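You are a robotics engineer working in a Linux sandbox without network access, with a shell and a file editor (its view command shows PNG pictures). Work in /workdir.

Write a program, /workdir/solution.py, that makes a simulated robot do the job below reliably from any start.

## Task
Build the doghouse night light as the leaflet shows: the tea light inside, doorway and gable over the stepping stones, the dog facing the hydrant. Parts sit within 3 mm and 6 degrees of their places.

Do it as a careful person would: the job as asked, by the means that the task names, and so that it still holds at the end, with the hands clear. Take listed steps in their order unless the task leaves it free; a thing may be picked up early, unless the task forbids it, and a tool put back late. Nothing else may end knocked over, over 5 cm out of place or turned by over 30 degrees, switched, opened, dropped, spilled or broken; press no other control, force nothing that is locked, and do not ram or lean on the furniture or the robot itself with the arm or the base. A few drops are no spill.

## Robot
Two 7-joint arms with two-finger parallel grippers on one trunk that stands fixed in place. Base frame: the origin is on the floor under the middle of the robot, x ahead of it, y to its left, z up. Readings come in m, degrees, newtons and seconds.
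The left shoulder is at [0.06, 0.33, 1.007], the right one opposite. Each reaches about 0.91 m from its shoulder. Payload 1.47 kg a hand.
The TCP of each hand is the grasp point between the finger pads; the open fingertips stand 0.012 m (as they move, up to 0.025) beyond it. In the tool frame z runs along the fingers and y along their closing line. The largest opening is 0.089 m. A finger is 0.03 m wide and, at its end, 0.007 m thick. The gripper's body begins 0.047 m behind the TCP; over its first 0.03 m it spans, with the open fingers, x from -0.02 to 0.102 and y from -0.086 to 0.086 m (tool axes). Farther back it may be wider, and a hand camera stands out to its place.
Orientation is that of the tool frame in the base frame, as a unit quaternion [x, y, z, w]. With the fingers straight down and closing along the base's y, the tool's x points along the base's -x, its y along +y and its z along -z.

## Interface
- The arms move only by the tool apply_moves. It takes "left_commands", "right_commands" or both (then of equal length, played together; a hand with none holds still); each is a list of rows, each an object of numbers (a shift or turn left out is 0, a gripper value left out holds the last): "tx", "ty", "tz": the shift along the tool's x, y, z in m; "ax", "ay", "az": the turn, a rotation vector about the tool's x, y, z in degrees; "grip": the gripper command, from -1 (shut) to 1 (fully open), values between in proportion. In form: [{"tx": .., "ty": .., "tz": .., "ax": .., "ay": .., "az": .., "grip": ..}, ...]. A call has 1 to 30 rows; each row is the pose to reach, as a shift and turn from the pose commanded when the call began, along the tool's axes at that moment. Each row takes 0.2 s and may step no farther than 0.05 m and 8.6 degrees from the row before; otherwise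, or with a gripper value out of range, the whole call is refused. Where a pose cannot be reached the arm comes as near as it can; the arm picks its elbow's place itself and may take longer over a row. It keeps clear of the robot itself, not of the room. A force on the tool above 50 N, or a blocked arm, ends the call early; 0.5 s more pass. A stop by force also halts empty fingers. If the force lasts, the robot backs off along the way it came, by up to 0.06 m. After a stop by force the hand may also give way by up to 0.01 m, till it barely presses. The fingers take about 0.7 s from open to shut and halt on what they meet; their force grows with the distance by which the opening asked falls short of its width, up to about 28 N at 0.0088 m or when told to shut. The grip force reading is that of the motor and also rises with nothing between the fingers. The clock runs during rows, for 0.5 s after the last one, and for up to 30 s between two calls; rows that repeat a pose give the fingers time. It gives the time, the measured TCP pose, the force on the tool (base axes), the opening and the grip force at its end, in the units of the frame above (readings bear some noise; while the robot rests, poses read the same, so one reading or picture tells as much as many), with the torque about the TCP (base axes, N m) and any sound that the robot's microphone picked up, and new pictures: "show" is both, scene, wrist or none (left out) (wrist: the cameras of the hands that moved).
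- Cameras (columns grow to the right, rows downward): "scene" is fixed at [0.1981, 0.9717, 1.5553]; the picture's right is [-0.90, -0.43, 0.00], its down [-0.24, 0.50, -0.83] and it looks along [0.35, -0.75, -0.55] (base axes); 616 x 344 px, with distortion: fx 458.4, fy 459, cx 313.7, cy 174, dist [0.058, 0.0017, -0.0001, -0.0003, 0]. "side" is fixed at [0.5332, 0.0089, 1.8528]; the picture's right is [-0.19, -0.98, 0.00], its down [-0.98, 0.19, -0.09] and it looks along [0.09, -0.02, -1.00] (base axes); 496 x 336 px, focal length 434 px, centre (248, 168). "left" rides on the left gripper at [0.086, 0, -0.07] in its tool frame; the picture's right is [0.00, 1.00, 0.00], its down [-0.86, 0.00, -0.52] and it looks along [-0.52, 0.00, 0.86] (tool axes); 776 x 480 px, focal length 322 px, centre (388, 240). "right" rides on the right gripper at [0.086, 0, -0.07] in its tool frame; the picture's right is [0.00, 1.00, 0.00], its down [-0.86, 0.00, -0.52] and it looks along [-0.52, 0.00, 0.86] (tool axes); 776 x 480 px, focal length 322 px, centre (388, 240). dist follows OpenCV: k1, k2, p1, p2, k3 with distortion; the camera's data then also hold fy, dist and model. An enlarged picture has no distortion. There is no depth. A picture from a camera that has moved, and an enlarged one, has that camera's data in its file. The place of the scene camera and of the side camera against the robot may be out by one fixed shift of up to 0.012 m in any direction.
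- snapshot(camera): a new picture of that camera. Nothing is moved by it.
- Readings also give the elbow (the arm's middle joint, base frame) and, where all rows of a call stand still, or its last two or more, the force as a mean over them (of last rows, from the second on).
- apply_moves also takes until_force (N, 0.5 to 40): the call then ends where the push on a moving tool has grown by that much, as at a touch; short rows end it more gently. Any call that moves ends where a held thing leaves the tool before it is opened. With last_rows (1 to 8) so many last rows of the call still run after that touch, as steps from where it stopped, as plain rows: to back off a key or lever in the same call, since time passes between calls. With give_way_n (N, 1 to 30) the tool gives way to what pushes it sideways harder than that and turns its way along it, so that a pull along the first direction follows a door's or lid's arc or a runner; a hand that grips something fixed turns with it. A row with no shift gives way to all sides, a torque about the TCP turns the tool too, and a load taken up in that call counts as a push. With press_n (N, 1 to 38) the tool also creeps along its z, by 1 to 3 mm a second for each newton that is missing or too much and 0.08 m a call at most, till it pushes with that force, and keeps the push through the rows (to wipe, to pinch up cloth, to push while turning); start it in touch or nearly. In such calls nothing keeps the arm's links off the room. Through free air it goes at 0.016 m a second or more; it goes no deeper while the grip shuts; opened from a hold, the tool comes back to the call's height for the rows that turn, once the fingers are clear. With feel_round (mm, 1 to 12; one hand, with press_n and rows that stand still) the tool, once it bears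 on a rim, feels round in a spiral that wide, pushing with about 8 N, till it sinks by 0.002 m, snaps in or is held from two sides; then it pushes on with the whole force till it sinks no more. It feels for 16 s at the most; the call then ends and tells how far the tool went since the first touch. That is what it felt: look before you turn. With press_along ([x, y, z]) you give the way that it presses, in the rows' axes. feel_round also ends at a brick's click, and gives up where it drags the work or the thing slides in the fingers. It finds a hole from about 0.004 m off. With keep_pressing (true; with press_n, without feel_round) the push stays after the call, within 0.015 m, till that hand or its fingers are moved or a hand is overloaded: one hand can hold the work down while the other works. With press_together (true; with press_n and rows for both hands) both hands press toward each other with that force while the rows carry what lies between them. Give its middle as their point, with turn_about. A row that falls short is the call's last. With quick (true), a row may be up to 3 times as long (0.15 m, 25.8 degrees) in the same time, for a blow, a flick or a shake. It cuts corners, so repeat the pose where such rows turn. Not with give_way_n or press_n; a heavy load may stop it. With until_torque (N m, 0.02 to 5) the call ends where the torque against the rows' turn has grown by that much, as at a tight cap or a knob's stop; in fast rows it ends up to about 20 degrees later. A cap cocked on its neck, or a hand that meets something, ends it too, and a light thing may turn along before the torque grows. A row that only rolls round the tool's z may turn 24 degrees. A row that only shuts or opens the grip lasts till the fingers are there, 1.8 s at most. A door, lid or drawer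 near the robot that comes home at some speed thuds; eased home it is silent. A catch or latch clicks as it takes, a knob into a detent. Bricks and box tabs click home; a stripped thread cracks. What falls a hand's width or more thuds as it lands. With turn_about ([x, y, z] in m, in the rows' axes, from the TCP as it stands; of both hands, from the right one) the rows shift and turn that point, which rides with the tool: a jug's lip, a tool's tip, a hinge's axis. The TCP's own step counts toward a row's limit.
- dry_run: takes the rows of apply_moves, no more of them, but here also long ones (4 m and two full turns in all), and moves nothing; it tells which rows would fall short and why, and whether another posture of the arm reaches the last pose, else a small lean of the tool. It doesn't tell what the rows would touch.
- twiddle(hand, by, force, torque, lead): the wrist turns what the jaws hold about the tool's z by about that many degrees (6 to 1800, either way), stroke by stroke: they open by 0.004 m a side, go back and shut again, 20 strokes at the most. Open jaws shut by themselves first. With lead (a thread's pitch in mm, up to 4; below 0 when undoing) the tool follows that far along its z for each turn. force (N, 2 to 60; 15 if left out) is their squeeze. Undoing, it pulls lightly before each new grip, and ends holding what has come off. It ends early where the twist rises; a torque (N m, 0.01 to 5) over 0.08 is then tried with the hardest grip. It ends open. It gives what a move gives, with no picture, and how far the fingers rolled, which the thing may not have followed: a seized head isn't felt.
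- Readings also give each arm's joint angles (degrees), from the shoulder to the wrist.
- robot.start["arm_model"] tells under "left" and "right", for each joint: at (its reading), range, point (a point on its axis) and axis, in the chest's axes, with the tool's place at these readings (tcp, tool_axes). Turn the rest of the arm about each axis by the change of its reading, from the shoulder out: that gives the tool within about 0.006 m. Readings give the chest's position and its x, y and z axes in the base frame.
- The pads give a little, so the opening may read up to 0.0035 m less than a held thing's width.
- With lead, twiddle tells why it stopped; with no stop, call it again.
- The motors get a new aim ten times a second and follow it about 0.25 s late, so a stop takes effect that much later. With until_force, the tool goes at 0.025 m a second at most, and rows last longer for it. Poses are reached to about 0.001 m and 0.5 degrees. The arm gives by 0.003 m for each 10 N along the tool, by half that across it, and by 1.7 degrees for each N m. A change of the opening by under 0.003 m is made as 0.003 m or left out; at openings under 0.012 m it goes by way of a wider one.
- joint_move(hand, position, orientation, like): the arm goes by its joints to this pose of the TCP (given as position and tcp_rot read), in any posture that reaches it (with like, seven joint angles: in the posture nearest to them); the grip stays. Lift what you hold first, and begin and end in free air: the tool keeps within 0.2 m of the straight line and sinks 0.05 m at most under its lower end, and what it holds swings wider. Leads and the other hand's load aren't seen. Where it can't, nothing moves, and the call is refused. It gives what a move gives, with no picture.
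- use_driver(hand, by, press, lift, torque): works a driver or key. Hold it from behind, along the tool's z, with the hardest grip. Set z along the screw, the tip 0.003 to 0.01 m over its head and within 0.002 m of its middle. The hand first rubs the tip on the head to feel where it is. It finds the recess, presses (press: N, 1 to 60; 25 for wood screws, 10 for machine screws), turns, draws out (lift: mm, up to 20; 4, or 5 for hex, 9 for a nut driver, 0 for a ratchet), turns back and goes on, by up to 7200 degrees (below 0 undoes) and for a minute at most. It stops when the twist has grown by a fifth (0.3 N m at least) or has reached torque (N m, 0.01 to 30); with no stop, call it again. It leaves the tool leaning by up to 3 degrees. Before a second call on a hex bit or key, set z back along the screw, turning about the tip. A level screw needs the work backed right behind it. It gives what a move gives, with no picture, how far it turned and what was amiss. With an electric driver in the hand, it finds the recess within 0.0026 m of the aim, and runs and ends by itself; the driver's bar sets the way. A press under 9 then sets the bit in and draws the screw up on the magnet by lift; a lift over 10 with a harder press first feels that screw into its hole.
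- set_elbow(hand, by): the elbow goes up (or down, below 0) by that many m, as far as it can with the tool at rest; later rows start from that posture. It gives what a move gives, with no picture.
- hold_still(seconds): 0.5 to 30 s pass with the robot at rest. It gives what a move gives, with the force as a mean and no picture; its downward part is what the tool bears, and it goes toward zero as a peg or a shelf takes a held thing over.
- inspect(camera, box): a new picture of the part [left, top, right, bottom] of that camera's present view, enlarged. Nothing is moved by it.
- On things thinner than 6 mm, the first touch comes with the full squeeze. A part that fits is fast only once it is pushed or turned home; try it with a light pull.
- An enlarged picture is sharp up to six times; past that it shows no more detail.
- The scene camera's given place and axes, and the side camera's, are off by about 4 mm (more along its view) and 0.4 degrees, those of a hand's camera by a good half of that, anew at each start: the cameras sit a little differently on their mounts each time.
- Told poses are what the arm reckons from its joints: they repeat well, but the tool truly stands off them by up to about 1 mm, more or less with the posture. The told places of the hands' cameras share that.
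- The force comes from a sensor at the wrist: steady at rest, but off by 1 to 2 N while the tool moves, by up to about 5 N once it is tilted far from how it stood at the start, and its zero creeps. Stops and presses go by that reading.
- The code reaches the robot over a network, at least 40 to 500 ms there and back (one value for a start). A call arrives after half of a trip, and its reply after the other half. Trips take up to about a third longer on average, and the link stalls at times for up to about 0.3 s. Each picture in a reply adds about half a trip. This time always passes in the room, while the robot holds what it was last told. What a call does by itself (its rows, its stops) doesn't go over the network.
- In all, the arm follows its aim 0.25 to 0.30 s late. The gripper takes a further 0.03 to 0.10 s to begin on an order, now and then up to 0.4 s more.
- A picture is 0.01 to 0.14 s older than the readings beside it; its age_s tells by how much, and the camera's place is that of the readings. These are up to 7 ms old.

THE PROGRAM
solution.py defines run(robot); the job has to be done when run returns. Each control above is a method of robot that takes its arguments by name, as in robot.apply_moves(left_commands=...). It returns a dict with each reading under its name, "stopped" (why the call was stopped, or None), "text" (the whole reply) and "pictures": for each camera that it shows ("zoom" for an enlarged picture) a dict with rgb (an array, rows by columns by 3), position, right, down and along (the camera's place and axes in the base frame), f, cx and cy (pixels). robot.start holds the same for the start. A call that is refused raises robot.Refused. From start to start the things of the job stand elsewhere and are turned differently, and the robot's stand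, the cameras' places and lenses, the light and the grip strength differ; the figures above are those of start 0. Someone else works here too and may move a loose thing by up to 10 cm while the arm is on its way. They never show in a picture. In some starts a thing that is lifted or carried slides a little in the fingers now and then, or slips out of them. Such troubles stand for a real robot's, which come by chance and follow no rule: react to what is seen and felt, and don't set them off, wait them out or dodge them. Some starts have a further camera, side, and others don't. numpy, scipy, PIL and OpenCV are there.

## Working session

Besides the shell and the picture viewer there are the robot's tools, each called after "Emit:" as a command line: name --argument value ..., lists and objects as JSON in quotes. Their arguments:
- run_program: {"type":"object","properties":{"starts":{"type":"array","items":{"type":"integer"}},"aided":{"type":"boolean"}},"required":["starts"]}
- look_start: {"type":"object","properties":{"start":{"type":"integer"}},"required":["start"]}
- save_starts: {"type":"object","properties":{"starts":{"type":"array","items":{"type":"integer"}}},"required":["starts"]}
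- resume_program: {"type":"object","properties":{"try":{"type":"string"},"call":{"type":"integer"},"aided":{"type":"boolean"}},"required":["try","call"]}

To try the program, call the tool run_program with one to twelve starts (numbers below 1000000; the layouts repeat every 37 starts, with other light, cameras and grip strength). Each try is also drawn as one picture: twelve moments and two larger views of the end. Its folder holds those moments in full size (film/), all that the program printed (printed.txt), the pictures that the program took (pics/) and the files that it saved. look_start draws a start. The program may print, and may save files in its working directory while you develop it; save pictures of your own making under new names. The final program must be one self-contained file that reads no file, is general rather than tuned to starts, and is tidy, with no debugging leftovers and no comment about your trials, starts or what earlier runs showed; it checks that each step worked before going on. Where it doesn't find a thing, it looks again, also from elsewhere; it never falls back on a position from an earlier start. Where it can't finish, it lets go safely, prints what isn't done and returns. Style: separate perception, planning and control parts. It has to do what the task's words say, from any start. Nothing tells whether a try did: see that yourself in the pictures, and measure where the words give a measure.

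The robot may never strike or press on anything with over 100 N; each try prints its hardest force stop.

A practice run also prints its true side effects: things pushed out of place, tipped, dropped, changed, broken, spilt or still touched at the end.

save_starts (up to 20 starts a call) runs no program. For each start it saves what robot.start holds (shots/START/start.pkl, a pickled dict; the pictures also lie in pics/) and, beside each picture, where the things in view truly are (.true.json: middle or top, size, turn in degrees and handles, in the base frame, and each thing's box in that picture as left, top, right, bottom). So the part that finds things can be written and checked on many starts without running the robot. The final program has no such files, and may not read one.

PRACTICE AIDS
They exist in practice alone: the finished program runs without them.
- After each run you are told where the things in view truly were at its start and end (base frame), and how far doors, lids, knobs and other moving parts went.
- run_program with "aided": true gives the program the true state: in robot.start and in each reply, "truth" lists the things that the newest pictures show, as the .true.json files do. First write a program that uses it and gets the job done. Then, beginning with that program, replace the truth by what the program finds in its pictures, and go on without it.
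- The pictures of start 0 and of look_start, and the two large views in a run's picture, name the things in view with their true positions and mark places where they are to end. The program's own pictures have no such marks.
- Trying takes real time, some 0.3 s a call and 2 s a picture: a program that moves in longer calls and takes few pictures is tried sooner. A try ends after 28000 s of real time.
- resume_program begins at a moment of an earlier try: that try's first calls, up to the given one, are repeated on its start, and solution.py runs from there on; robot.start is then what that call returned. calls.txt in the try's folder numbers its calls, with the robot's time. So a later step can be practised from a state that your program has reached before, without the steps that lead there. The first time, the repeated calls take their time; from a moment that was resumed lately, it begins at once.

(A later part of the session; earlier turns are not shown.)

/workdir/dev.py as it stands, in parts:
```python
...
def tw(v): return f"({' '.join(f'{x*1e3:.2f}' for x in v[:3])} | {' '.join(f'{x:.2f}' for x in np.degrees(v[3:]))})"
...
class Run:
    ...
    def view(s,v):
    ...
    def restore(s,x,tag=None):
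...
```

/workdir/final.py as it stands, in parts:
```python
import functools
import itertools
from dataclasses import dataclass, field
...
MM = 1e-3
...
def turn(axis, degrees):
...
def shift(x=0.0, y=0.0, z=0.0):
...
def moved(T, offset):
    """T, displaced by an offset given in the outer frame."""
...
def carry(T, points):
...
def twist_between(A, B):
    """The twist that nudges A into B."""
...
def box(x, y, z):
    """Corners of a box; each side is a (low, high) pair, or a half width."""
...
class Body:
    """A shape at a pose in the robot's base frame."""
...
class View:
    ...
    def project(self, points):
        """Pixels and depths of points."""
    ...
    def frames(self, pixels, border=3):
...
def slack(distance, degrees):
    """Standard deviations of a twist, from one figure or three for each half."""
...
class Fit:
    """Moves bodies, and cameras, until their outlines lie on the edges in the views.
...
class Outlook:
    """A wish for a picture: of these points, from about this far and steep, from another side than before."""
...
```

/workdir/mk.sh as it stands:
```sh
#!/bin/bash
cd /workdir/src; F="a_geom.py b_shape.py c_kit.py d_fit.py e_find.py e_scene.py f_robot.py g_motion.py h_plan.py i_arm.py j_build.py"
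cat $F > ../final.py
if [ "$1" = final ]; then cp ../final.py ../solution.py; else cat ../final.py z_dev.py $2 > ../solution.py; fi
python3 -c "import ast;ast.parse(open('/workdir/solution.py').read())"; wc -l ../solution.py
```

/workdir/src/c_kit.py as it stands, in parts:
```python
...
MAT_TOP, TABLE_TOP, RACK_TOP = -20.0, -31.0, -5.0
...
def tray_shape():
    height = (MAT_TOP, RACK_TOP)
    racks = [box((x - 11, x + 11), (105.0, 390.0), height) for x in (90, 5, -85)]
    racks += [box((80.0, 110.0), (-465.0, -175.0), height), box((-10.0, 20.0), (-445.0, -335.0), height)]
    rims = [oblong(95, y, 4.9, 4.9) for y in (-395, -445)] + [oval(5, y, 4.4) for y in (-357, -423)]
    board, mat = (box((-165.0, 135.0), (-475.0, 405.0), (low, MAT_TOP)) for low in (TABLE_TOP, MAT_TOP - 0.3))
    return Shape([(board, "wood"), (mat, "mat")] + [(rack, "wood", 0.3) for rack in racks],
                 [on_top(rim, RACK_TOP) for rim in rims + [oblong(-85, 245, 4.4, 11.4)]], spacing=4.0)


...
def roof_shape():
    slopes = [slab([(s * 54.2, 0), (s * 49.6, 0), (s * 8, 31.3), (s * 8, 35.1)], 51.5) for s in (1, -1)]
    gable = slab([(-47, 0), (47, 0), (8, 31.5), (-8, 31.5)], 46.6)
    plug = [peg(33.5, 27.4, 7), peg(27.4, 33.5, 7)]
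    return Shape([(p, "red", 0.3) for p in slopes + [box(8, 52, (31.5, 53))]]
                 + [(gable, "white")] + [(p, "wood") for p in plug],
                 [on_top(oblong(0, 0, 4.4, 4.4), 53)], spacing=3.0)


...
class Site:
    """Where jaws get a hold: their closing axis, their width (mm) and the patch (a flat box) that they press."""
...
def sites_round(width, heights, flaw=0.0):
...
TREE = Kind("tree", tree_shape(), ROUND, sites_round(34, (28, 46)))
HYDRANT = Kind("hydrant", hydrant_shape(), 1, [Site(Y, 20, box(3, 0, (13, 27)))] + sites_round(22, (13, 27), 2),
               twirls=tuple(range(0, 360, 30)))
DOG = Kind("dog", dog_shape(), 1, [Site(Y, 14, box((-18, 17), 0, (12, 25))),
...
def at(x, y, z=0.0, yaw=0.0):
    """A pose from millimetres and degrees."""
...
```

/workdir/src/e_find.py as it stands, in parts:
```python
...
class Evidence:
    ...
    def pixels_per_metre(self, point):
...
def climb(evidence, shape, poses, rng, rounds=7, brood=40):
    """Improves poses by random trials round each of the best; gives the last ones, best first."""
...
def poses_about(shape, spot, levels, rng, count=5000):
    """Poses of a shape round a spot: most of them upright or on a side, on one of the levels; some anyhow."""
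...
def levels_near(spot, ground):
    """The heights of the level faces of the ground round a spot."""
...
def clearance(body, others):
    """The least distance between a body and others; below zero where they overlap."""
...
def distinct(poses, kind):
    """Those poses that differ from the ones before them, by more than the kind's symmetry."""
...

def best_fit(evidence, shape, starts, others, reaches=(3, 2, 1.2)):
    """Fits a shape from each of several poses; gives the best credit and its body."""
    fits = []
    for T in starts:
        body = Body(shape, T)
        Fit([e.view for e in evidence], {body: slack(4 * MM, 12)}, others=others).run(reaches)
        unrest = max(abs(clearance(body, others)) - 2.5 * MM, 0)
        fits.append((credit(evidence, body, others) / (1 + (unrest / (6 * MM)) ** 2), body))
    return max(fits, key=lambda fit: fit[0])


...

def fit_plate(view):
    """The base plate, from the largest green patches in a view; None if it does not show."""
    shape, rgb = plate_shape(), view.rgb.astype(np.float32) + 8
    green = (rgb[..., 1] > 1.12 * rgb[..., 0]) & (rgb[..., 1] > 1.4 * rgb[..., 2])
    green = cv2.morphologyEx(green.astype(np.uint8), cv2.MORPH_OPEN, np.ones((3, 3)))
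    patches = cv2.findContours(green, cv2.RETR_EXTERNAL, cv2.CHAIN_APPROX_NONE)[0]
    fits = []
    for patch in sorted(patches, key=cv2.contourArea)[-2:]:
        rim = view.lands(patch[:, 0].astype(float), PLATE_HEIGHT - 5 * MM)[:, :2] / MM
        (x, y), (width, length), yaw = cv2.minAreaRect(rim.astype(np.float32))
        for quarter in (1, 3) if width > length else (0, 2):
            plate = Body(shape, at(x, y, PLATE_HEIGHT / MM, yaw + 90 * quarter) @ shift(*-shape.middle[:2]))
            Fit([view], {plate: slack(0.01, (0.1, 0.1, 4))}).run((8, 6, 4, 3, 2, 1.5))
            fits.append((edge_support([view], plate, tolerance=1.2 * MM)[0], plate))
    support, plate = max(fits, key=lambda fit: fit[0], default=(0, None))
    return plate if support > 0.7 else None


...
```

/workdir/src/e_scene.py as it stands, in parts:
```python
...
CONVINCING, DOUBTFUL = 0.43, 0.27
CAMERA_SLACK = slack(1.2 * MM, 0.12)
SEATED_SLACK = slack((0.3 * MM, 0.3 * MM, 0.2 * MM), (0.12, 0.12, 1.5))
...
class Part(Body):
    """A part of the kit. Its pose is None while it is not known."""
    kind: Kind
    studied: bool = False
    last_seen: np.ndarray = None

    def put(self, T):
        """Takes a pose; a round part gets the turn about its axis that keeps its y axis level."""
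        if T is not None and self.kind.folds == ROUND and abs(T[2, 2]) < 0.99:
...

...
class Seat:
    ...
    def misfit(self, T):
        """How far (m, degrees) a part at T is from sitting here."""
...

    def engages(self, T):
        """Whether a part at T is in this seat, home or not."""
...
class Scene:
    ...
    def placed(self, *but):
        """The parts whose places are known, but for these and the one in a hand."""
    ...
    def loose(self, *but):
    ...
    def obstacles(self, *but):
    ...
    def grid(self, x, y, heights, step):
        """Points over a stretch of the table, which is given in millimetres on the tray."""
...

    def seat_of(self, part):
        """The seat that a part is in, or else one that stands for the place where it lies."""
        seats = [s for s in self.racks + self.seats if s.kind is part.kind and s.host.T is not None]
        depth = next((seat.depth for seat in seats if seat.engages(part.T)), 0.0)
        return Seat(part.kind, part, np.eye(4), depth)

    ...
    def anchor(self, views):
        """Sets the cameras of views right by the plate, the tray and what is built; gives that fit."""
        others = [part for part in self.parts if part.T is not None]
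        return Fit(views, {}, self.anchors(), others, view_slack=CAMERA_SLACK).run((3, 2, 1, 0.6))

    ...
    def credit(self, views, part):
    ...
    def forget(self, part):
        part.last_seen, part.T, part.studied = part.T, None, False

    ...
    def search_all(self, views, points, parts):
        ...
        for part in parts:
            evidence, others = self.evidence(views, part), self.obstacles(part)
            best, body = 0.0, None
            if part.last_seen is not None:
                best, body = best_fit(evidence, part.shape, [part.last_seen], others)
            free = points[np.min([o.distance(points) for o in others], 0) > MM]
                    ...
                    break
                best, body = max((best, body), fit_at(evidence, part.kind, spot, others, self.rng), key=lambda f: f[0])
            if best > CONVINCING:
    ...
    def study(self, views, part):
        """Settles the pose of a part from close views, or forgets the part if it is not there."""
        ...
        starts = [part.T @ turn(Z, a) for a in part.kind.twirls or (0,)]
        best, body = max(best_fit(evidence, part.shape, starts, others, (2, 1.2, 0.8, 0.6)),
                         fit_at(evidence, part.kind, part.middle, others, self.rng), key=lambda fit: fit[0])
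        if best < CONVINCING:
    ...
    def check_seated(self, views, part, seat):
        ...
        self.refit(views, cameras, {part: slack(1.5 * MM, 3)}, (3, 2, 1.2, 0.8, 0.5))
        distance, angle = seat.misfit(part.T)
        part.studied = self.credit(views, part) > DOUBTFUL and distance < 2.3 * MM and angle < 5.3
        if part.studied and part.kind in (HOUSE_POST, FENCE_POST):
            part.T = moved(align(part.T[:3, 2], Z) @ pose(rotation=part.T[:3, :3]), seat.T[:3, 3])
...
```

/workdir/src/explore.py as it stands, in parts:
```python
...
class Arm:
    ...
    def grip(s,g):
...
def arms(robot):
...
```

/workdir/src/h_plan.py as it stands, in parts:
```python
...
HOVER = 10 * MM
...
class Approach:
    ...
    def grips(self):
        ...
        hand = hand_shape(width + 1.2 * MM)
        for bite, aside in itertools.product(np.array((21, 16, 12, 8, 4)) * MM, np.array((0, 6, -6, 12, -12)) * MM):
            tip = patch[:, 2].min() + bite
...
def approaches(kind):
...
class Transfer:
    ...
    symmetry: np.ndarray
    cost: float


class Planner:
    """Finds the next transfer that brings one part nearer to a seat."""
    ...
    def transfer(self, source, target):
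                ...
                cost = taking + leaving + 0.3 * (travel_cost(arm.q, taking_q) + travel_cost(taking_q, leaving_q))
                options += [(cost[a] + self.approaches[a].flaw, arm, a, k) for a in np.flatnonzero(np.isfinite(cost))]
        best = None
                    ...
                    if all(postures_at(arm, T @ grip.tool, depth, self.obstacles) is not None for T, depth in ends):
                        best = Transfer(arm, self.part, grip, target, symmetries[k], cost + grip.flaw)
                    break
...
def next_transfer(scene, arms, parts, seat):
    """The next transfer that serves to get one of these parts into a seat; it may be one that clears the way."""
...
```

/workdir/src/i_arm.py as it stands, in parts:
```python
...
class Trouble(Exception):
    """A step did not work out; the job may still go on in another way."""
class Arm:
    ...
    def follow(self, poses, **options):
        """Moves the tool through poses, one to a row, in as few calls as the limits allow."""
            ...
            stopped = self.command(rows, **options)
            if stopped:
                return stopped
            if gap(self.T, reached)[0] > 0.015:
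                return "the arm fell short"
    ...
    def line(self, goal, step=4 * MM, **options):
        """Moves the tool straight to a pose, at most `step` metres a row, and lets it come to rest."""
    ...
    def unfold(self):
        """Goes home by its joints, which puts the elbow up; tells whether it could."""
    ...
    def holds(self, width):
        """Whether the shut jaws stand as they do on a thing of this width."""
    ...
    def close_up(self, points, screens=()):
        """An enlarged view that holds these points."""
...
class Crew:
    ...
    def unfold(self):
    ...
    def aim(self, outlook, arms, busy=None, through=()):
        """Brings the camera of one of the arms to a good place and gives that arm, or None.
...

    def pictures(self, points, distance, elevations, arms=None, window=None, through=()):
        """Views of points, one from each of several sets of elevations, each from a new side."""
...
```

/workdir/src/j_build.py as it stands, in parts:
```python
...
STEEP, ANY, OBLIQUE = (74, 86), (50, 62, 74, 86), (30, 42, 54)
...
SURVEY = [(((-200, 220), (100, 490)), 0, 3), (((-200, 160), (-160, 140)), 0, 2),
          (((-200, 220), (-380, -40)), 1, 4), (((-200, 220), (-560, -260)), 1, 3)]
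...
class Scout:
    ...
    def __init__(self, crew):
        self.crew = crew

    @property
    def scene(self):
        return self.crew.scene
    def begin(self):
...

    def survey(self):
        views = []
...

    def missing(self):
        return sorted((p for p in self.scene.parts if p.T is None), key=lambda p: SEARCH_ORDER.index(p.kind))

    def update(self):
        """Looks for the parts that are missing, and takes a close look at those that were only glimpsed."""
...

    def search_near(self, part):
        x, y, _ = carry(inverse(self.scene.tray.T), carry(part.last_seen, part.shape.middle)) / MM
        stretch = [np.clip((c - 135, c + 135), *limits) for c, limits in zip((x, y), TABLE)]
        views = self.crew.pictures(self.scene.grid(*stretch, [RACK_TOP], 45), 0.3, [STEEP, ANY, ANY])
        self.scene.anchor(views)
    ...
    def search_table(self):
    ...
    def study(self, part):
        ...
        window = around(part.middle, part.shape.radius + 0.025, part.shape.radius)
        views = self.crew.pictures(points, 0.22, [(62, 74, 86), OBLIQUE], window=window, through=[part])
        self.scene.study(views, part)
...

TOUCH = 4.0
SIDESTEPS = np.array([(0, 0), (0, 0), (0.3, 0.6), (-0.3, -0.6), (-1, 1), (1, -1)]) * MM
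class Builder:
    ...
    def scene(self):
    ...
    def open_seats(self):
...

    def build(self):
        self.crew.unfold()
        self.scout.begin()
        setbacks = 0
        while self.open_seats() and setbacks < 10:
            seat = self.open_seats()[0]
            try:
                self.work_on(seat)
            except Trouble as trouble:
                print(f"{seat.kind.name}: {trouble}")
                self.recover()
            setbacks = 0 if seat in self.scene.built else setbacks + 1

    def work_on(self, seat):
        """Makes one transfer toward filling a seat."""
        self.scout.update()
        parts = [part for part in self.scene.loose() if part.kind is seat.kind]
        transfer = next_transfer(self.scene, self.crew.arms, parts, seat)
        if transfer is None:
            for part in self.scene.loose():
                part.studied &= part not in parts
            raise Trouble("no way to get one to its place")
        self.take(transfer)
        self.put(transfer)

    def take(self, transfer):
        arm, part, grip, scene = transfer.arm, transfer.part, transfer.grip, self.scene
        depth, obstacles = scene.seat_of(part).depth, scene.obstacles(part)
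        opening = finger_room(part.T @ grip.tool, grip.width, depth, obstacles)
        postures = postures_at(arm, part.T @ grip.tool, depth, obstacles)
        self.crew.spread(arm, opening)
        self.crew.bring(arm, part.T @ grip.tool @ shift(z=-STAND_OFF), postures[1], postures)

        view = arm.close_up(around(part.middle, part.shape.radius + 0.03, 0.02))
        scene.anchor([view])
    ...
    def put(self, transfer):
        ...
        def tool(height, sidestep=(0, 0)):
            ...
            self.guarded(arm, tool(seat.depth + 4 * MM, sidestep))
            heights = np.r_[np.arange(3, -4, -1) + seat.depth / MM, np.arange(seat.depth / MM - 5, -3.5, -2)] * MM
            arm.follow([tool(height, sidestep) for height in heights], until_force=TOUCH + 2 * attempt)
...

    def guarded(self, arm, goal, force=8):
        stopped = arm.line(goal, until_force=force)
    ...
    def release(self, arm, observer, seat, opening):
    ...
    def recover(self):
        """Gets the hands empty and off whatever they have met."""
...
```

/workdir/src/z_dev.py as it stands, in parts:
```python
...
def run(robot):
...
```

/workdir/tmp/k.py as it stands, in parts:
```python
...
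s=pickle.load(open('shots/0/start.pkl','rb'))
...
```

View /workdir/tmp/v.png

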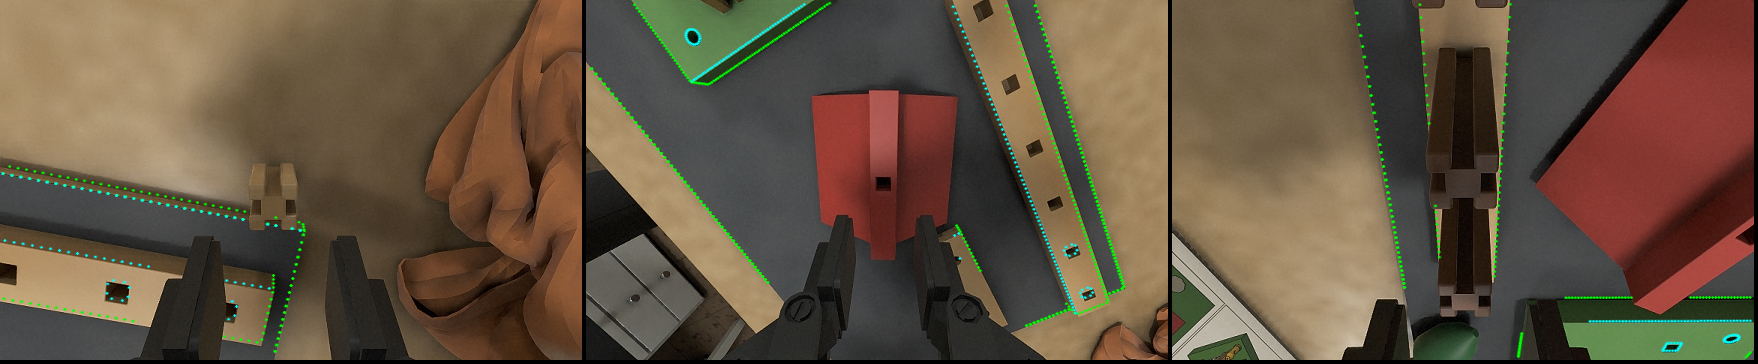

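```bash
cd /workdir; cat > ed.py <<'EOF'
class F:
    def __init__(s,n): s.p=f'/workdir/src/{n}.py'; s.s=open(s.p).read()
    def __enter__(s): return s
    def __exit__(s,t,*a):
        if t is None: open(s.p,'w').write(s.s)
    def rep(s,a,b,n=1):
        assert s.s.count(a)>=1,('missing',a); assert n is None or s.s.count(a)==n,('count',s.s.count(a),a); s.s=s.s.replace(a,b)
    def between(s,a,b,new):
        i=s.s.index(a); j=s.s.index(b,i) if b else len(s.s); s.s=s.s[:i]+new+s.s[j:]
EOF
python3 - <<'EOF'
from ed import F
with F('a_geom') as f: f.rep("import functools\n","import collections\nimport functools\n")
with F('c_kit') as f:
    f.rep("35.1)], 51.5)","35.1)], 51)"); f.rep("31.5)], 46.6)","31.5)], 46.8)")
    f.rep("box((80.0, 110.0), (-465.0, -175.0), height)","box((80.0, 110.4), (-465.2, -175.7), height)")
    f.rep('''[Site(Y, 20, box(3, 0, (13, 27)))] + sites_round(22, (13, 27), 2),
               twirls''','''[Site(Y, 20, box(5, 0, (13, 27))), Site(X, 20, box(0, 5, (13, 27)), 1),
                                               *sites_round(21, (13, 27), 4)],
               twirls''')
with F('e_find') as f:
    f.between("def best_fit(","def fit_plate(",'''def best_fit(evidence, shape, starts, others, seats, reaches=(3, 2, 1.2)):
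    """Fits a shape from each of several poses; gives the best credit and its body.

    A body that is in none of the seats has to rest on something, without sinking into it.
    """
    fits = []
    for T in starts:
        body = Body(shape, T)
        Fit([e.view for e in evidence], {body: slack(4 * MM, 12)}, others=others).run(reaches)
        unrest = 0 if any(seat.engages(body.T) for seat in seats) else max(abs(clearance(body, others)) - 2.5 * MM, 0)
        fits.append((credit(evidence, body, others) / (1 + (unrest / (6 * MM)) ** 2), body))
    return max(fits, key=lambda fit: fit[0])


def fit_at(evidence, kind, spot, others, seats, rng):
    """The best pose of a kind of part near a spot, and its credit."""
    shape = kind.shape
    evidence = [e for e in evidence if e.view.frames(e.view.project(spot)[0], -10)]
    evidence = sorted(evidence, key=lambda e: -e.pixels_per_metre(spot))[:6]
    others = [o for o in others if o.distance(spot[None])[0] < 0.15]
    poses = climb(evidence, shape, poses_about(shape, spot, levels_near(spot, others), rng), rng)
    seated = [seat.T for seat in seats if np.linalg.norm(carry(seat.T, shape.middle) - spot) < shape.radius]
    body = best_fit(evidence, shape, distinct(poses, kind)[:4] + seated, others, seats, (2, 1.2, 0.8))[1]
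    over = shift(*shape.middle) @ turn(X, 180) @ shift(*-shape.middle)
    starts = [body.T @ turn(Z, a) for a in kind.twirls or (0, 180)] + [body.T @ over, body.T @ turn(Z, 180) @ over]
    return best_fit(evidence, shape, starts, others, seats, (2, 1.2, 0.8, 0.6))


''')
with F('e_scene') as f:
    f.rep('''    last_seen: np.ndarray = None
''','''    last_seen: np.ndarray = None
    sought: bool = False
    failures: collections.Counter = field(default_factory=collections.Counter)
''')
    f.rep('''    def engages(self''','''    def holds(self, T):
        """Whether a part at T is home in this seat."""
        distance, angle = self.misfit(T)
        return distance < 2.4 * MM and angle < 5.3

    def engages(self''')
    f.rep('''        seats = [s for s in self.racks + self.seats if s.kind is part.kind and s.host.T is not None]
        depth = next((seat.depth for seat in seats if seat.engages(part.T)), 0.0)
''','''        depth = next((seat.depth for seat in self.seats_for(part) if seat.engages(part.T)), 0.0)
''')
    f.rep('''    def seat_of(self''','''    def seats_for(self, part):
        """The seats that are there for a part's kind, but for those that other parts are in."""
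        seats = [s for s in self.racks + self.seats if s.kind is part.kind and s.host.T is not None]
        return [s for s in seats if not any(p.kind is part.kind and s.engages(p.T) for p in self.placed(part))]

    def seat_of(self''')
    f.rep("part.last_seen, part.T, part.studied = part.T, None, False","part.last_seen, part.T, part.studied, part.sought = part.T, None, False, False")
    f.rep('''            evidence, others = self.evidence(views, part), self.obstacles(part)
            best, body = 0.0, None''','''            evidence, others, seats = self.evidence(views, part), self.obstacles(part), self.seats_for(part)
            best, body = 0.0, None''')
    f.rep("[part.last_seen], others)","[part.last_seen], others, seats)")
    f.rep("best, body = max((best, body), fit_at(evidence, part.kind, spot, others, self.rng), key=lambda f: f[0])",
          "best, body = max((best, body), fit_at(evidence, part.kind, spot, others, seats, self.rng),\n                                 key=lambda fit: fit[0])")
    f.rep('''        evidence, others = self.evidence(views, part), self.obstacles(part)
        starts''','''        evidence, others, seats = self.evidence(views, part), self.obstacles(part), self.seats_for(part)
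        starts''')
    f.rep("starts, others, (2, 1.2, 0.8, 0.6))","starts, others, seats, (2, 1.2, 0.8, 0.6))")
    f.rep("part.middle, others, self.rng)","part.middle, others, seats, self.rng)")
    f.rep('''        distance, angle = seat.misfit(part.T)
        part.studied = self.credit(views, part) > DOUBTFUL and distance < 2.3 * MM and angle < 5.3
''','''        part.studied = self.credit(views, part) > DOUBTFUL and seat.holds(part.T)
''')
    f.rep("CAMERA_SLACK = slack(1.2 * MM, 0.12)","CAMERA_SLACK = slack(0.8 * MM, 0.1)")
    f.rep("view_slack=CAMERA_SLACK).run((3, 2, 1, 0.6))","view_slack=CAMERA_SLACK).run((2, 1.3, 0.8, 0.6))")
with F('h_plan') as f:
    f.rep("(21, 16, 12, 8, 4)","(21, 16, 12, 8, 5, 3.2)")
    f.rep('''    cost: float

''','''    cost: float
    manner: tuple = None

''')
    f.rep("options += [(cost[a] + self.approaches[a].flaw, arm, a, k) for a in np.flatnonzero(np.isfinite(cost))]",
          "options += [(cost[a] + self.approaches[a].flaw + 3 * self.part.failures[arm, a], arm, a, k)\n                            for a in np.flatnonzero(np.isfinite(cost))]")
    f.rep("symmetries[k], cost + grip.flaw)","symmetries[k], cost + grip.flaw, (arm, a))")
with F('i_arm') as f:
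    f.rep('''        if stopped:
            raise Trouble(f"the {arm.side} arm was''','''        if stopped:
            arm.line(moved(arm.T, 0.03 * Z), until_force=10)
            raise Trouble(f"the {arm.side} arm was''')
    f.between("    def pictures(self",None,'''    def pictures(self, points, distance, elevations, arms=None, window=None, through=(), earlier=()):
        """Views of points, one from each of several sets of elevations, each from a new side."""
        views = []
        for steepness in elevations:
            outlook = Outlook(points, distance, steepness, [*earlier, *(view.eye for view in views)])
            arm = self.aim(outlook, arms or self.arms, through=through)
            if arm:
                views.append(arm.close_up(points if window is None else window))
        return views
''')
with F('j_build') as f:
    f.rep('''        self.crew = crew

''','''        self.crew = crew
        self.last_eyes = collections.defaultdict(list)

''')
    f.between("    def survey(self):","    def missing(",'''    def fresh_pictures(self, topic, *wishes, **options):
        """Views from other sides than the last time that this topic was looked at."""
        views = self.crew.pictures(*wishes, earlier=self.last_eyes[topic], **options)
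        self.last_eyes[topic] = [view.eye for view in views[1:]]
        return views

    def survey(self):
        views = []
        for stretch, index, count in SURVEY:
            points = self.scene.grid(*stretch, [RACK_TOP], 60)
            views += self.fresh_pictures(stretch, points, 0.4, [STEEP] + [ANY] * (count - 1), [self.crew.arms[index]])
        return views

''')
    f.between("    def update(self","    def search_near(",'''    def update(self, kind):
        """Looks for parts that have gone missing, or that are needed now, and studies those only glimpsed."""
        def wanted():
            needed = not any(part.kind is kind for part in self.scene.loose())
            return [part for part in self.missing() if not part.sought or (needed and part.kind is kind)]

        for _ in range(2):
            for part in wanted():
                if part.T is None and part.last_seen is not None:
                    self.search_near(part)
            if wanted():
                self.search_table()
            for part in self.missing():
                part.sought = True
            for part in self.scene.loose():
                if not part.studied:
                    self.study(part)
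            if all(part.sought for part in self.missing()):
                return

''')
    f.rep("views = self.crew.pictures(self.scene.grid(*stretch, [RACK_TOP], 45), 0.3, [STEEP, ANY, ANY])","views = self.fresh_pictures(part, self.scene.grid(*stretch, [RACK_TOP], 45), 0.3, [STEEP, ANY, ANY])")
    f.rep("views = self.crew.pictures(points, 0.22,","views = self.fresh_pictures(part, points, 0.22,")
    f.rep("TOUCH = 4.0","TOUCH = 5.0")
    f.between("    def build(self):","    def take(self",'''    def build(self):
        self.crew.unfold()
        self.scout.begin()
        setbacks = 0
        while self.open_seats() and setbacks < 8:
            seat = self.open_seats()[0]
            try:
                self.work_on(seat)
            except Trouble as trouble:
                print(f"{seat.kind.name}: {trouble}")
                self.recover()
            setbacks = 0 if seat in self.scene.built else setbacks + 1

    def work_on(self, seat):
        """Makes one transfer toward filling a seat."""
        self.scout.update(seat.kind)
        parts = [part for part in self.scene.loose() if part.kind is seat.kind]
        for part in parts:
            if seat.holds(part.T):
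                self.scene.built[seat] = part
                return
        transfer = next_transfer(self.scene, self.crew.arms, parts, seat)
        if transfer is None:
            for part in parts:
                part.studied = False
            raise Trouble("no way to get one to its place" if parts else "none is in sight")
        try:
            self.take(transfer)
            self.put(transfer)
        except Trouble:
            transfer.part.failures[transfer.manner] += transfer.part.T is not None
            raise

''')
    f.between("            heights = np.r_","    def guarded(",'''            height = self.lower(arm, seat.depth, lambda height: tool(height, sidestep), TOUCH + attempt)
            if height < (2 if seat.depth else 4) * MM:
                return self.release(arm, observer, seat, opening)
            self.guarded(arm, moved(arm.T, (seat.depth + 1.5 * HOVER - height) * Z), 20)
        raise Trouble("it does not go in")

    def lower(self, arm, depth, tool_at, force):
        """Lowers the held part till it bears; once it is in, it is pushed more firmly. Gives its height over the seat."""
        heights = np.r_[depth + np.arange(3, -4, -1) * MM, np.arange(depth - 5 * MM, -3.5 * MM, -2 * MM)]
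        for push in (force, force + 6):
            arm.follow([tool_at(height) for height in heights], until_force=push)
            if not arm.holds(arm.width):
                raise Trouble("it slipped out of the jaws")
            height = arm.T[2, 3] - tool_at(0)[2, 3]
            if not 2 * MM < height < depth - 2.5 * MM:
                break
            heights = np.arange(height, -4 * MM, -1.5 * MM)
        return height

''')
EOF
cat > tmp/t10.py <<'EOF'
exec(open('/workdir/dev.py').read())
r=Run('013')
for x in r.snaps:
    if x['tag']=='review' and len(x['views'])==1:
        sc,vs,a=r.restore(x); old=twist_between(vs[0].told,vs[0].T); vs[0].T=vs[0].told; sc.anchor(vs); new=twist_between(vs[0].told,vs[0].T)
        if np.linalg.norm(old[:3])>1.6*MM or np.linalg.norm(new[:3])>1.5*MM: print(x['call'],tw(old),tw(new))
EOF
python3 tmp/t10.py; ./mk.sh
```

```text
116 (0.30 0.11 1.65 | -0.01 -0.00 -0.00) (0.05 0.07 1.45 | 0.01 0.05 0.04)
239 (0.76 -1.53 -0.36 | -0.13 0.07 0.03) (0.77 -1.45 -0.35 | -0.11 0.07 0.02)
272 (-0.53 0.28 4.30 | 0.02 0.08 -0.03) (-0.17 -0.87 1.08 | 0.05 0.01 0.03)
361 (-2.14 -0.95 -0.19 | 0.10 0.15 0.08) (-2.20 -0.87 -0.13 | 0.10 0.16 0.08)
2445 ../solution.py
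```

```bash
cd /workdir && ls && wc -l src/*.py solution.py && cat mk.sh
```

```text
data
dev.py
ed.py
final.py
lib0.py
mk.sh
mos.py
pics
replay.py
runs
shots
solution.py
src
src_bak1
start0
stitch.py
tmp
tools.py
    93 src/a_geom.py
   165 src/b_shape.py
   201 src/c_kit.py
   204 src/d_fit.py
   350 src/e_find.py
   250 src/e_scene.py
    54 src/explore.py
   131 src/f_robot.py
   166 src/g_motion.py
   240 src/h_plan.py
   220 src/i_arm.py
   324 src/j_build.py
    54 src/kin.py
   101 src/z_dev.py
  2445 solution.py
  4998 total
#!/bin/bash
cd /workdir/src; F="a_geom.py b_shape.py c_kit.py d_fit.py e_find.py e_scene.py f_robot.py g_motion.py h_plan.py i_arm.py j_build.py"
cat $F > ../final.py
if [ "$1" = final ]; then cp ../final.py ../solution.py; else cat ../final.py z_dev.py $2 > ../solution.py; fi
python3 -c "import ast;ast.parse(open('/workdir/solution.py').read())"; wc -l ../solution.py
```

```bash
cd /workdir && cat src/j_build.py
```

```text
# ======================================================================
# Control: looking for the parts
# ======================================================================

STEEP, ANY, OBLIQUE = (74, 86), (50, 62, 74, 86), (30, 42, 54)

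# Stretches of the table (mm on the tray), the arm that looks at each, and from how many sides.
SURVEY = [(((-200, 220), (100, 490)), 0, 3), (((-200, 160), (-160, 140)), 0, 2),
          (((-200, 220), (-380, -40)), 1, 4), (((-200, 220), (-560, -260)), 1, 3)]
TABLE = (-205, 265), (-580, 520)
SEARCH_HEIGHTS = (-20, -5, 12)
SEARCH_ORDER = [ROOF, TEA_LIGHT, TREE, HYDRANT, DOG, BONE, DOORWAY, WALL, FENCE, HOUSE_POST, FENCE_POST]


def around(centre, across, up=0.0):
    """The corners of a box round a point."""
    return centre + box(across, across, up)


class Scout:
    """Moves the cameras about until the places of all parts are known."""

    def __init__(self, crew):
        self.crew = crew
        self.last_eyes = collections.defaultdict(list)

    @property
    def scene(self):
        return self.crew.scene

    def begin(self):
        self.crew.scene = Scene(self.find_plate())
        views = self.survey()
        for arm, (twist, cast) in zip(self.crew.arms, map(self.scene.calibrate(views).get, ("left", "right"))):
            arm.mount, arm.cast = twist, cast
        self.scene.search_all(views, self.scene.grid(*TABLE, SEARCH_HEIGHTS, 5), self.missing())
        self.scene.clutter = find_clutter(self.scene.evidence(views), self.scene.tray)

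    def find_plate(self):
        for y in (0.0, 0.15, -0.15):
            points = np.array([(x, y + dy, PLATE_HEIGHT) for x in np.linspace(0.46, 0.74, 5)
                               for dy in np.linspace(-0.23, 0.25, 5)])
            for arm in self.crew.arms:
                plates = map(fit_plate, self.crew.pictures(points, 0.45, [(60, 75)], [arm]))
                plate = next(filter(None, plates), None)
                if plate:
                    return plate
        raise Trouble("the base plate is not in sight")

    def fresh_pictures(self, topic, *wishes, **options):
        """Views from other sides than the last time that this topic was looked at."""
        views = self.crew.pictures(*wishes, earlier=self.last_eyes[topic], **options)
        self.last_eyes[topic] = [view.eye for view in views[1:]]
        return views

    def survey(self):
        views = []
        for stretch, index, count in SURVEY:
            points = self.scene.grid(*stretch, [RACK_TOP], 60)
            views += self.fresh_pictures(stretch, points, 0.4, [STEEP] + [ANY] * (count - 1), [self.crew.arms[index]])
        return views

    def missing(self):
        return sorted((p for p in self.scene.parts if p.T is None), key=lambda p: SEARCH_ORDER.index(p.kind))

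    def update(self, kind):
        """Looks for parts that have gone missing, or that are needed now, and studies those only glimpsed."""
        def wanted():
            needed = not any(part.kind is kind for part in self.scene.loose())
            return [part for part in self.missing() if not part.sought or (needed and part.kind is kind)]

        for _ in range(2):
            for part in wanted():
                if part.T is None and part.last_seen is not None:
                    self.search_near(part)
            if wanted():
                self.search_table()
            for part in self.missing():
                part.sought = True
            for part in self.scene.loose():
                if not part.studied:
                    self.study(part)
            if all(part.sought for part in self.missing()):
                return

    def search_near(self, part):
        x, y, _ = carry(inverse(self.scene.tray.T), carry(part.last_seen, part.shape.middle)) / MM
        stretch = [np.clip((c - 135, c + 135), *limits) for c, limits in zip((x, y), TABLE)]
        views = self.fresh_pictures(part, self.scene.grid(*stretch, [RACK_TOP], 45), 0.3, [STEEP, ANY, ANY])
        self.scene.anchor(views)
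        self.scene.search_all(views, self.scene.grid(*stretch, SEARCH_HEIGHTS, 4), self.missing())

    def search_table(self):
        views = self.survey()
        self.scene.anchor(views)
        self.scene.review(views, self.scene.loose())
        self.scene.search_all(views, self.scene.grid(*TABLE, (*SEARCH_HEIGHTS, 40, 80), 5), self.missing())

    def study(self, part):
        points = carry(part.T, part.shape.skin_point[::1 + len(part.shape.skin_point) // 40])
        points = np.vstack([points, part.middle + 0.03 * Z])
        window = around(part.middle, part.shape.radius + 0.025, part.shape.radius)
        views = self.fresh_pictures(part, points, 0.22, [(62, 74, 86), OBLIQUE], window=window, through=[part])
        self.scene.study(views, part)


# ======================================================================
# Control: building
# ======================================================================

TOUCH = 5.0
SIDESTEPS = np.array([(0, 0), (0, 0), (0.3, 0.6), (-0.3, -0.6), (-1, 1), (1, -1)]) * MM


class Builder:
    def __init__(self, robot):
        self.crew = Crew(robot)
        self.scout = Scout(self.crew)

    @property
    def scene(self):
        return self.crew.scene

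    def open_seats(self):
        return [seat for seat in self.scene.seats if seat not in self.scene.built]

    def build(self):
        self.crew.unfold()
        self.scout.begin()
        setbacks = 0
        while self.open_seats() and setbacks < 8:
            seat = self.open_seats()[0]
            try:
                self.work_on(seat)
            except Trouble as trouble:
                print(f"{seat.kind.name}: {trouble}")
                self.recover()
            setbacks = 0 if seat in self.scene.built else setbacks + 1

    def work_on(self, seat):
        """Makes one transfer toward filling a seat."""
        self.scout.update(seat.kind)
        parts = [part for part in self.scene.loose() if part.kind is seat.kind]
        for part in parts:
            if seat.holds(part.T):
                self.scene.built[seat] = part
                return
        transfer = next_transfer(self.scene, self.crew.arms, parts, seat)
        if transfer is None:
            for part in parts:
                part.studied = False
            raise Trouble("no way to get one to its place" if parts else "none is in sight")
        try:
            self.take(transfer)
            self.put(transfer)
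        except Trouble:
            transfer.part.failures[transfer.manner] += transfer.part.T is not None
            raise

    def take(self, transfer):
        arm, part, grip, scene = transfer.arm, transfer.part, transfer.grip, self.scene
        depth, obstacles = scene.seat_of(part).depth, scene.obstacles(part)
        opening = finger_room(part.T @ grip.tool, grip.width, depth, obstacles)
        postures = postures_at(arm, part.T @ grip.tool, depth, obstacles)
        self.crew.spread(arm, opening)
        self.crew.bring(arm, part.T @ grip.tool @ shift(z=-STAND_OFF), postures[1], postures)

        view = arm.close_up(around(part.middle, part.shape.radius + 0.03, 0.02))
        scene.anchor([view])
        arm.trust(view)
        if scene.review([view], [p for p in scene.loose() if p.distance(part.middle[None])[0] < 0.06]):
            raise Trouble("something is not where it was")

        tool = part.T @ grip.tool
        stopped = arm.line(tool @ shift(z=-0.8 * STAND_OFF), until_force=6) or arm.line(tool, until_force=6)
        if not stopped:
            arm.open_to(0.0)
        if stopped or not arm.holds(grip.width):
            arm.open_to(opening)
            arm.line(arm.T @ shift(z=-STAND_OFF), step=0.01)
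            part.studied = False
            raise Trouble(stopped or "the jaws did not close on it")
        scene.held, arm.load, arm.grasp, arm.width = part, part, inverse(grip.tool), grip.width
        stopped = arm.line(moved(arm.T, (depth + 2 * HOVER) * Z), until_force=15)
        if stopped or not arm.holds(grip.width):
            raise Trouble(stopped or "it slipped out of the jaws")

    def put(self, transfer):
        arm, seat, scene = transfer.arm, transfer.seat, self.scene

        def tool(height, sidestep=(0, 0)):
            target = scene.true_pose(seat) @ shift(*sidestep)
            return moved(target, height * Z) @ transfer.symmetry @ inverse(arm.grasp)

        postures = postures_at(arm, tool(0), seat.depth, scene.obstacles())
        if postures is None:
            raise Trouble("the place is out of reach with this hold")
        self.crew.bring(arm, tool(seat.depth + 2 * HOVER), postures[2], postures)
        eyes = []
        for attempt, sidestep in enumerate(SIDESTEPS):
            observer = self.post_observer(arm, seat, postures, eyes)
            for _ in range(3):
                self.sight(arm, observer, seat)
                opening = finger_room(tool(0), arm.width, seat.depth, scene.obstacles(), tight=True)
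                if opening is None:
                    raise Trouble("no room for the fingers with this hold")
                level = moved(tool(0), (arm.T[2, 3] - tool(0)[2, 3]) * Z)
                distance, angle = gap(arm.T, level)
                if distance < 2.5 * MM and angle < 2.5:
                    break
                self.guarded(arm, tool(seat.depth + 1.5 * HOVER))
            self.guarded(arm, tool(seat.depth + 4 * MM, sidestep))
            height = self.lower(arm, seat.depth, lambda height: tool(height, sidestep), TOUCH + attempt)
            if height < (2 if seat.depth else 4) * MM:
                return self.release(arm, observer, seat, opening)
            self.guarded(arm, moved(arm.T, (seat.depth + 1.5 * HOVER - height) * Z), 20)
        raise Trouble("it does not go in")

    def lower(self, arm, depth, tool_at, force):
        """Lowers the held part till it bears; once it is in, it is pushed more firmly. Gives its height over the seat."""
        heights = np.r_[depth + np.arange(3, -4, -1) * MM, np.arange(depth - 5 * MM, -3.5 * MM, -2 * MM)]
        for push in (force, force + 6):
            arm.follow([tool_at(height) for height in heights], until_force=push)
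            if not arm.holds(arm.width):
                raise Trouble("it slipped out of the jaws")
            height = arm.T[2, 3] - tool_at(0)[2, 3]
            if not 2 * MM < height < depth - 2.5 * MM:
                break
            heights = np.arange(height, -4 * MM, -1.5 * MM)
        return height

    def guarded(self, arm, goal, force=8):
        stopped = arm.line(goal, until_force=force)
        if stopped:
            raise Trouble(stopped)

    def post_observer(self, arm, seat, postures, eyes):
        """Has the other arm watch the held part and its seat, if it can."""
        part, mouth = arm.load, seat.T[:3, 3] + seat.depth * Z
        low = part.shape.skin_point[np.argsort(part.shape.skin_point @ part.T[2, :3])]
        low = carry(part.T, low[:int(0.6 * len(low)):1 + len(low) // 40])
        points = np.vstack([low, around(mouth + 2 * MM * Z, 0.4 * part.shape.radius)[::2]])
        observer = self.crew.aim(Outlook(points, 0.24, (25, 35, 45, 55), [arm.camera[:3, 3], *eyes]),
                                 [self.crew.other(arm)], postures)
        if observer:
            eyes.append(observer.camera[:3, 3])
        return observer

    def watch(self, arm, observer, part, seat):
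        """Views of a part at a seat by the arm's own camera and by the observer's."""
        window = np.vstack([carry(part.T, part.shape.corners), around(seat.T[:3, 3], 0.05)])
        views = [arm.close_up(window)]
        if observer:
            hand = [Body(hand_shape(arm.opening, as_screen), arm.T) for as_screen in (True, False)]
            views.append(observer.close_up(window, hand))
        return views

    def sight(self, arm, observer, seat):
        """Measures how the part sits in the hand, and how the hand stands to the seat."""
        if not arm.holds(arm.width):
            raise Trouble("it slipped out of the jaws")
        views = self.watch(arm, observer, arm.load, seat)
        cameras = self.scene.anchor(views)
        arm.trust(views[0])
        arm.load.T = arm.T @ arm.grasp
        if not self.scene.locate_held(views, cameras, arm.T, seat):
            raise Trouble("it does not show in the hand")
        arm.trust(views[0])
        arm.grasp = inverse(arm.T) @ arm.load.T

    def release(self, arm, observer, seat, opening):
        part = self.let_go(arm, opening)
        if seat.depth:
            if self.scene.check_seated(self.watch(arm, observer, part, seat), part, seat):
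                if seat in self.scene.seats:
                    self.scene.built[seat] = part
            else:
                raise Trouble("it does not sit right")

    def let_go(self, arm, opening):
        part = arm.load
        self.scene.held = arm.load = None
        part.studied = False
        arm.open_to(max(opening, 13 * MM))
        arm.line(arm.T @ shift(z=-STAND_OFF), step=5 * MM, until_force=10)
        return part

    def recover(self):
        """Gets the hands empty and off whatever they have met."""
        for arm in self.crew.arms:
            if arm.load and not arm.holds(arm.width):
                self.scene.forget(arm.load)
                self.scene.held = arm.load = None
            if arm.load:
                self.set_down(arm)

    def set_down(self, arm):
        """Puts what an arm holds into a rack or on the mat."""
        grip = Grip(inverse(arm.grasp), arm.width, 0.0)
        for transfer in itertools.islice(Planner(self.scene, [arm], arm.load).refuges(grip), 3):
            try:
                return self.put(transfer)
            except Trouble:
                if not arm.load or not arm.holds(arm.width):
                    return self.recover()
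        arm.line(moved(arm.T, (PLATE_HEIGHT - 0.035 - arm.load.bottom) * Z), step=3 * MM, until_force=3)
        self.let_go(arm, arm.width + 10 * MM)

    def finish(self):
        for arm in self.crew.arms * 2:
            self.crew.park(arm)


def run(robot):
    builder = Builder(robot)
    try:
        builder.build()
        builder.finish()
    except Trouble as trouble:
        print(f"Stopped: {trouble}")
    undone = [seat.kind.name for seat in builder.open_seats()] if builder.scene else ["everything"]
    print("Not in place: " + ", ".join(undone) if undone else "The doghouse is built.")
```

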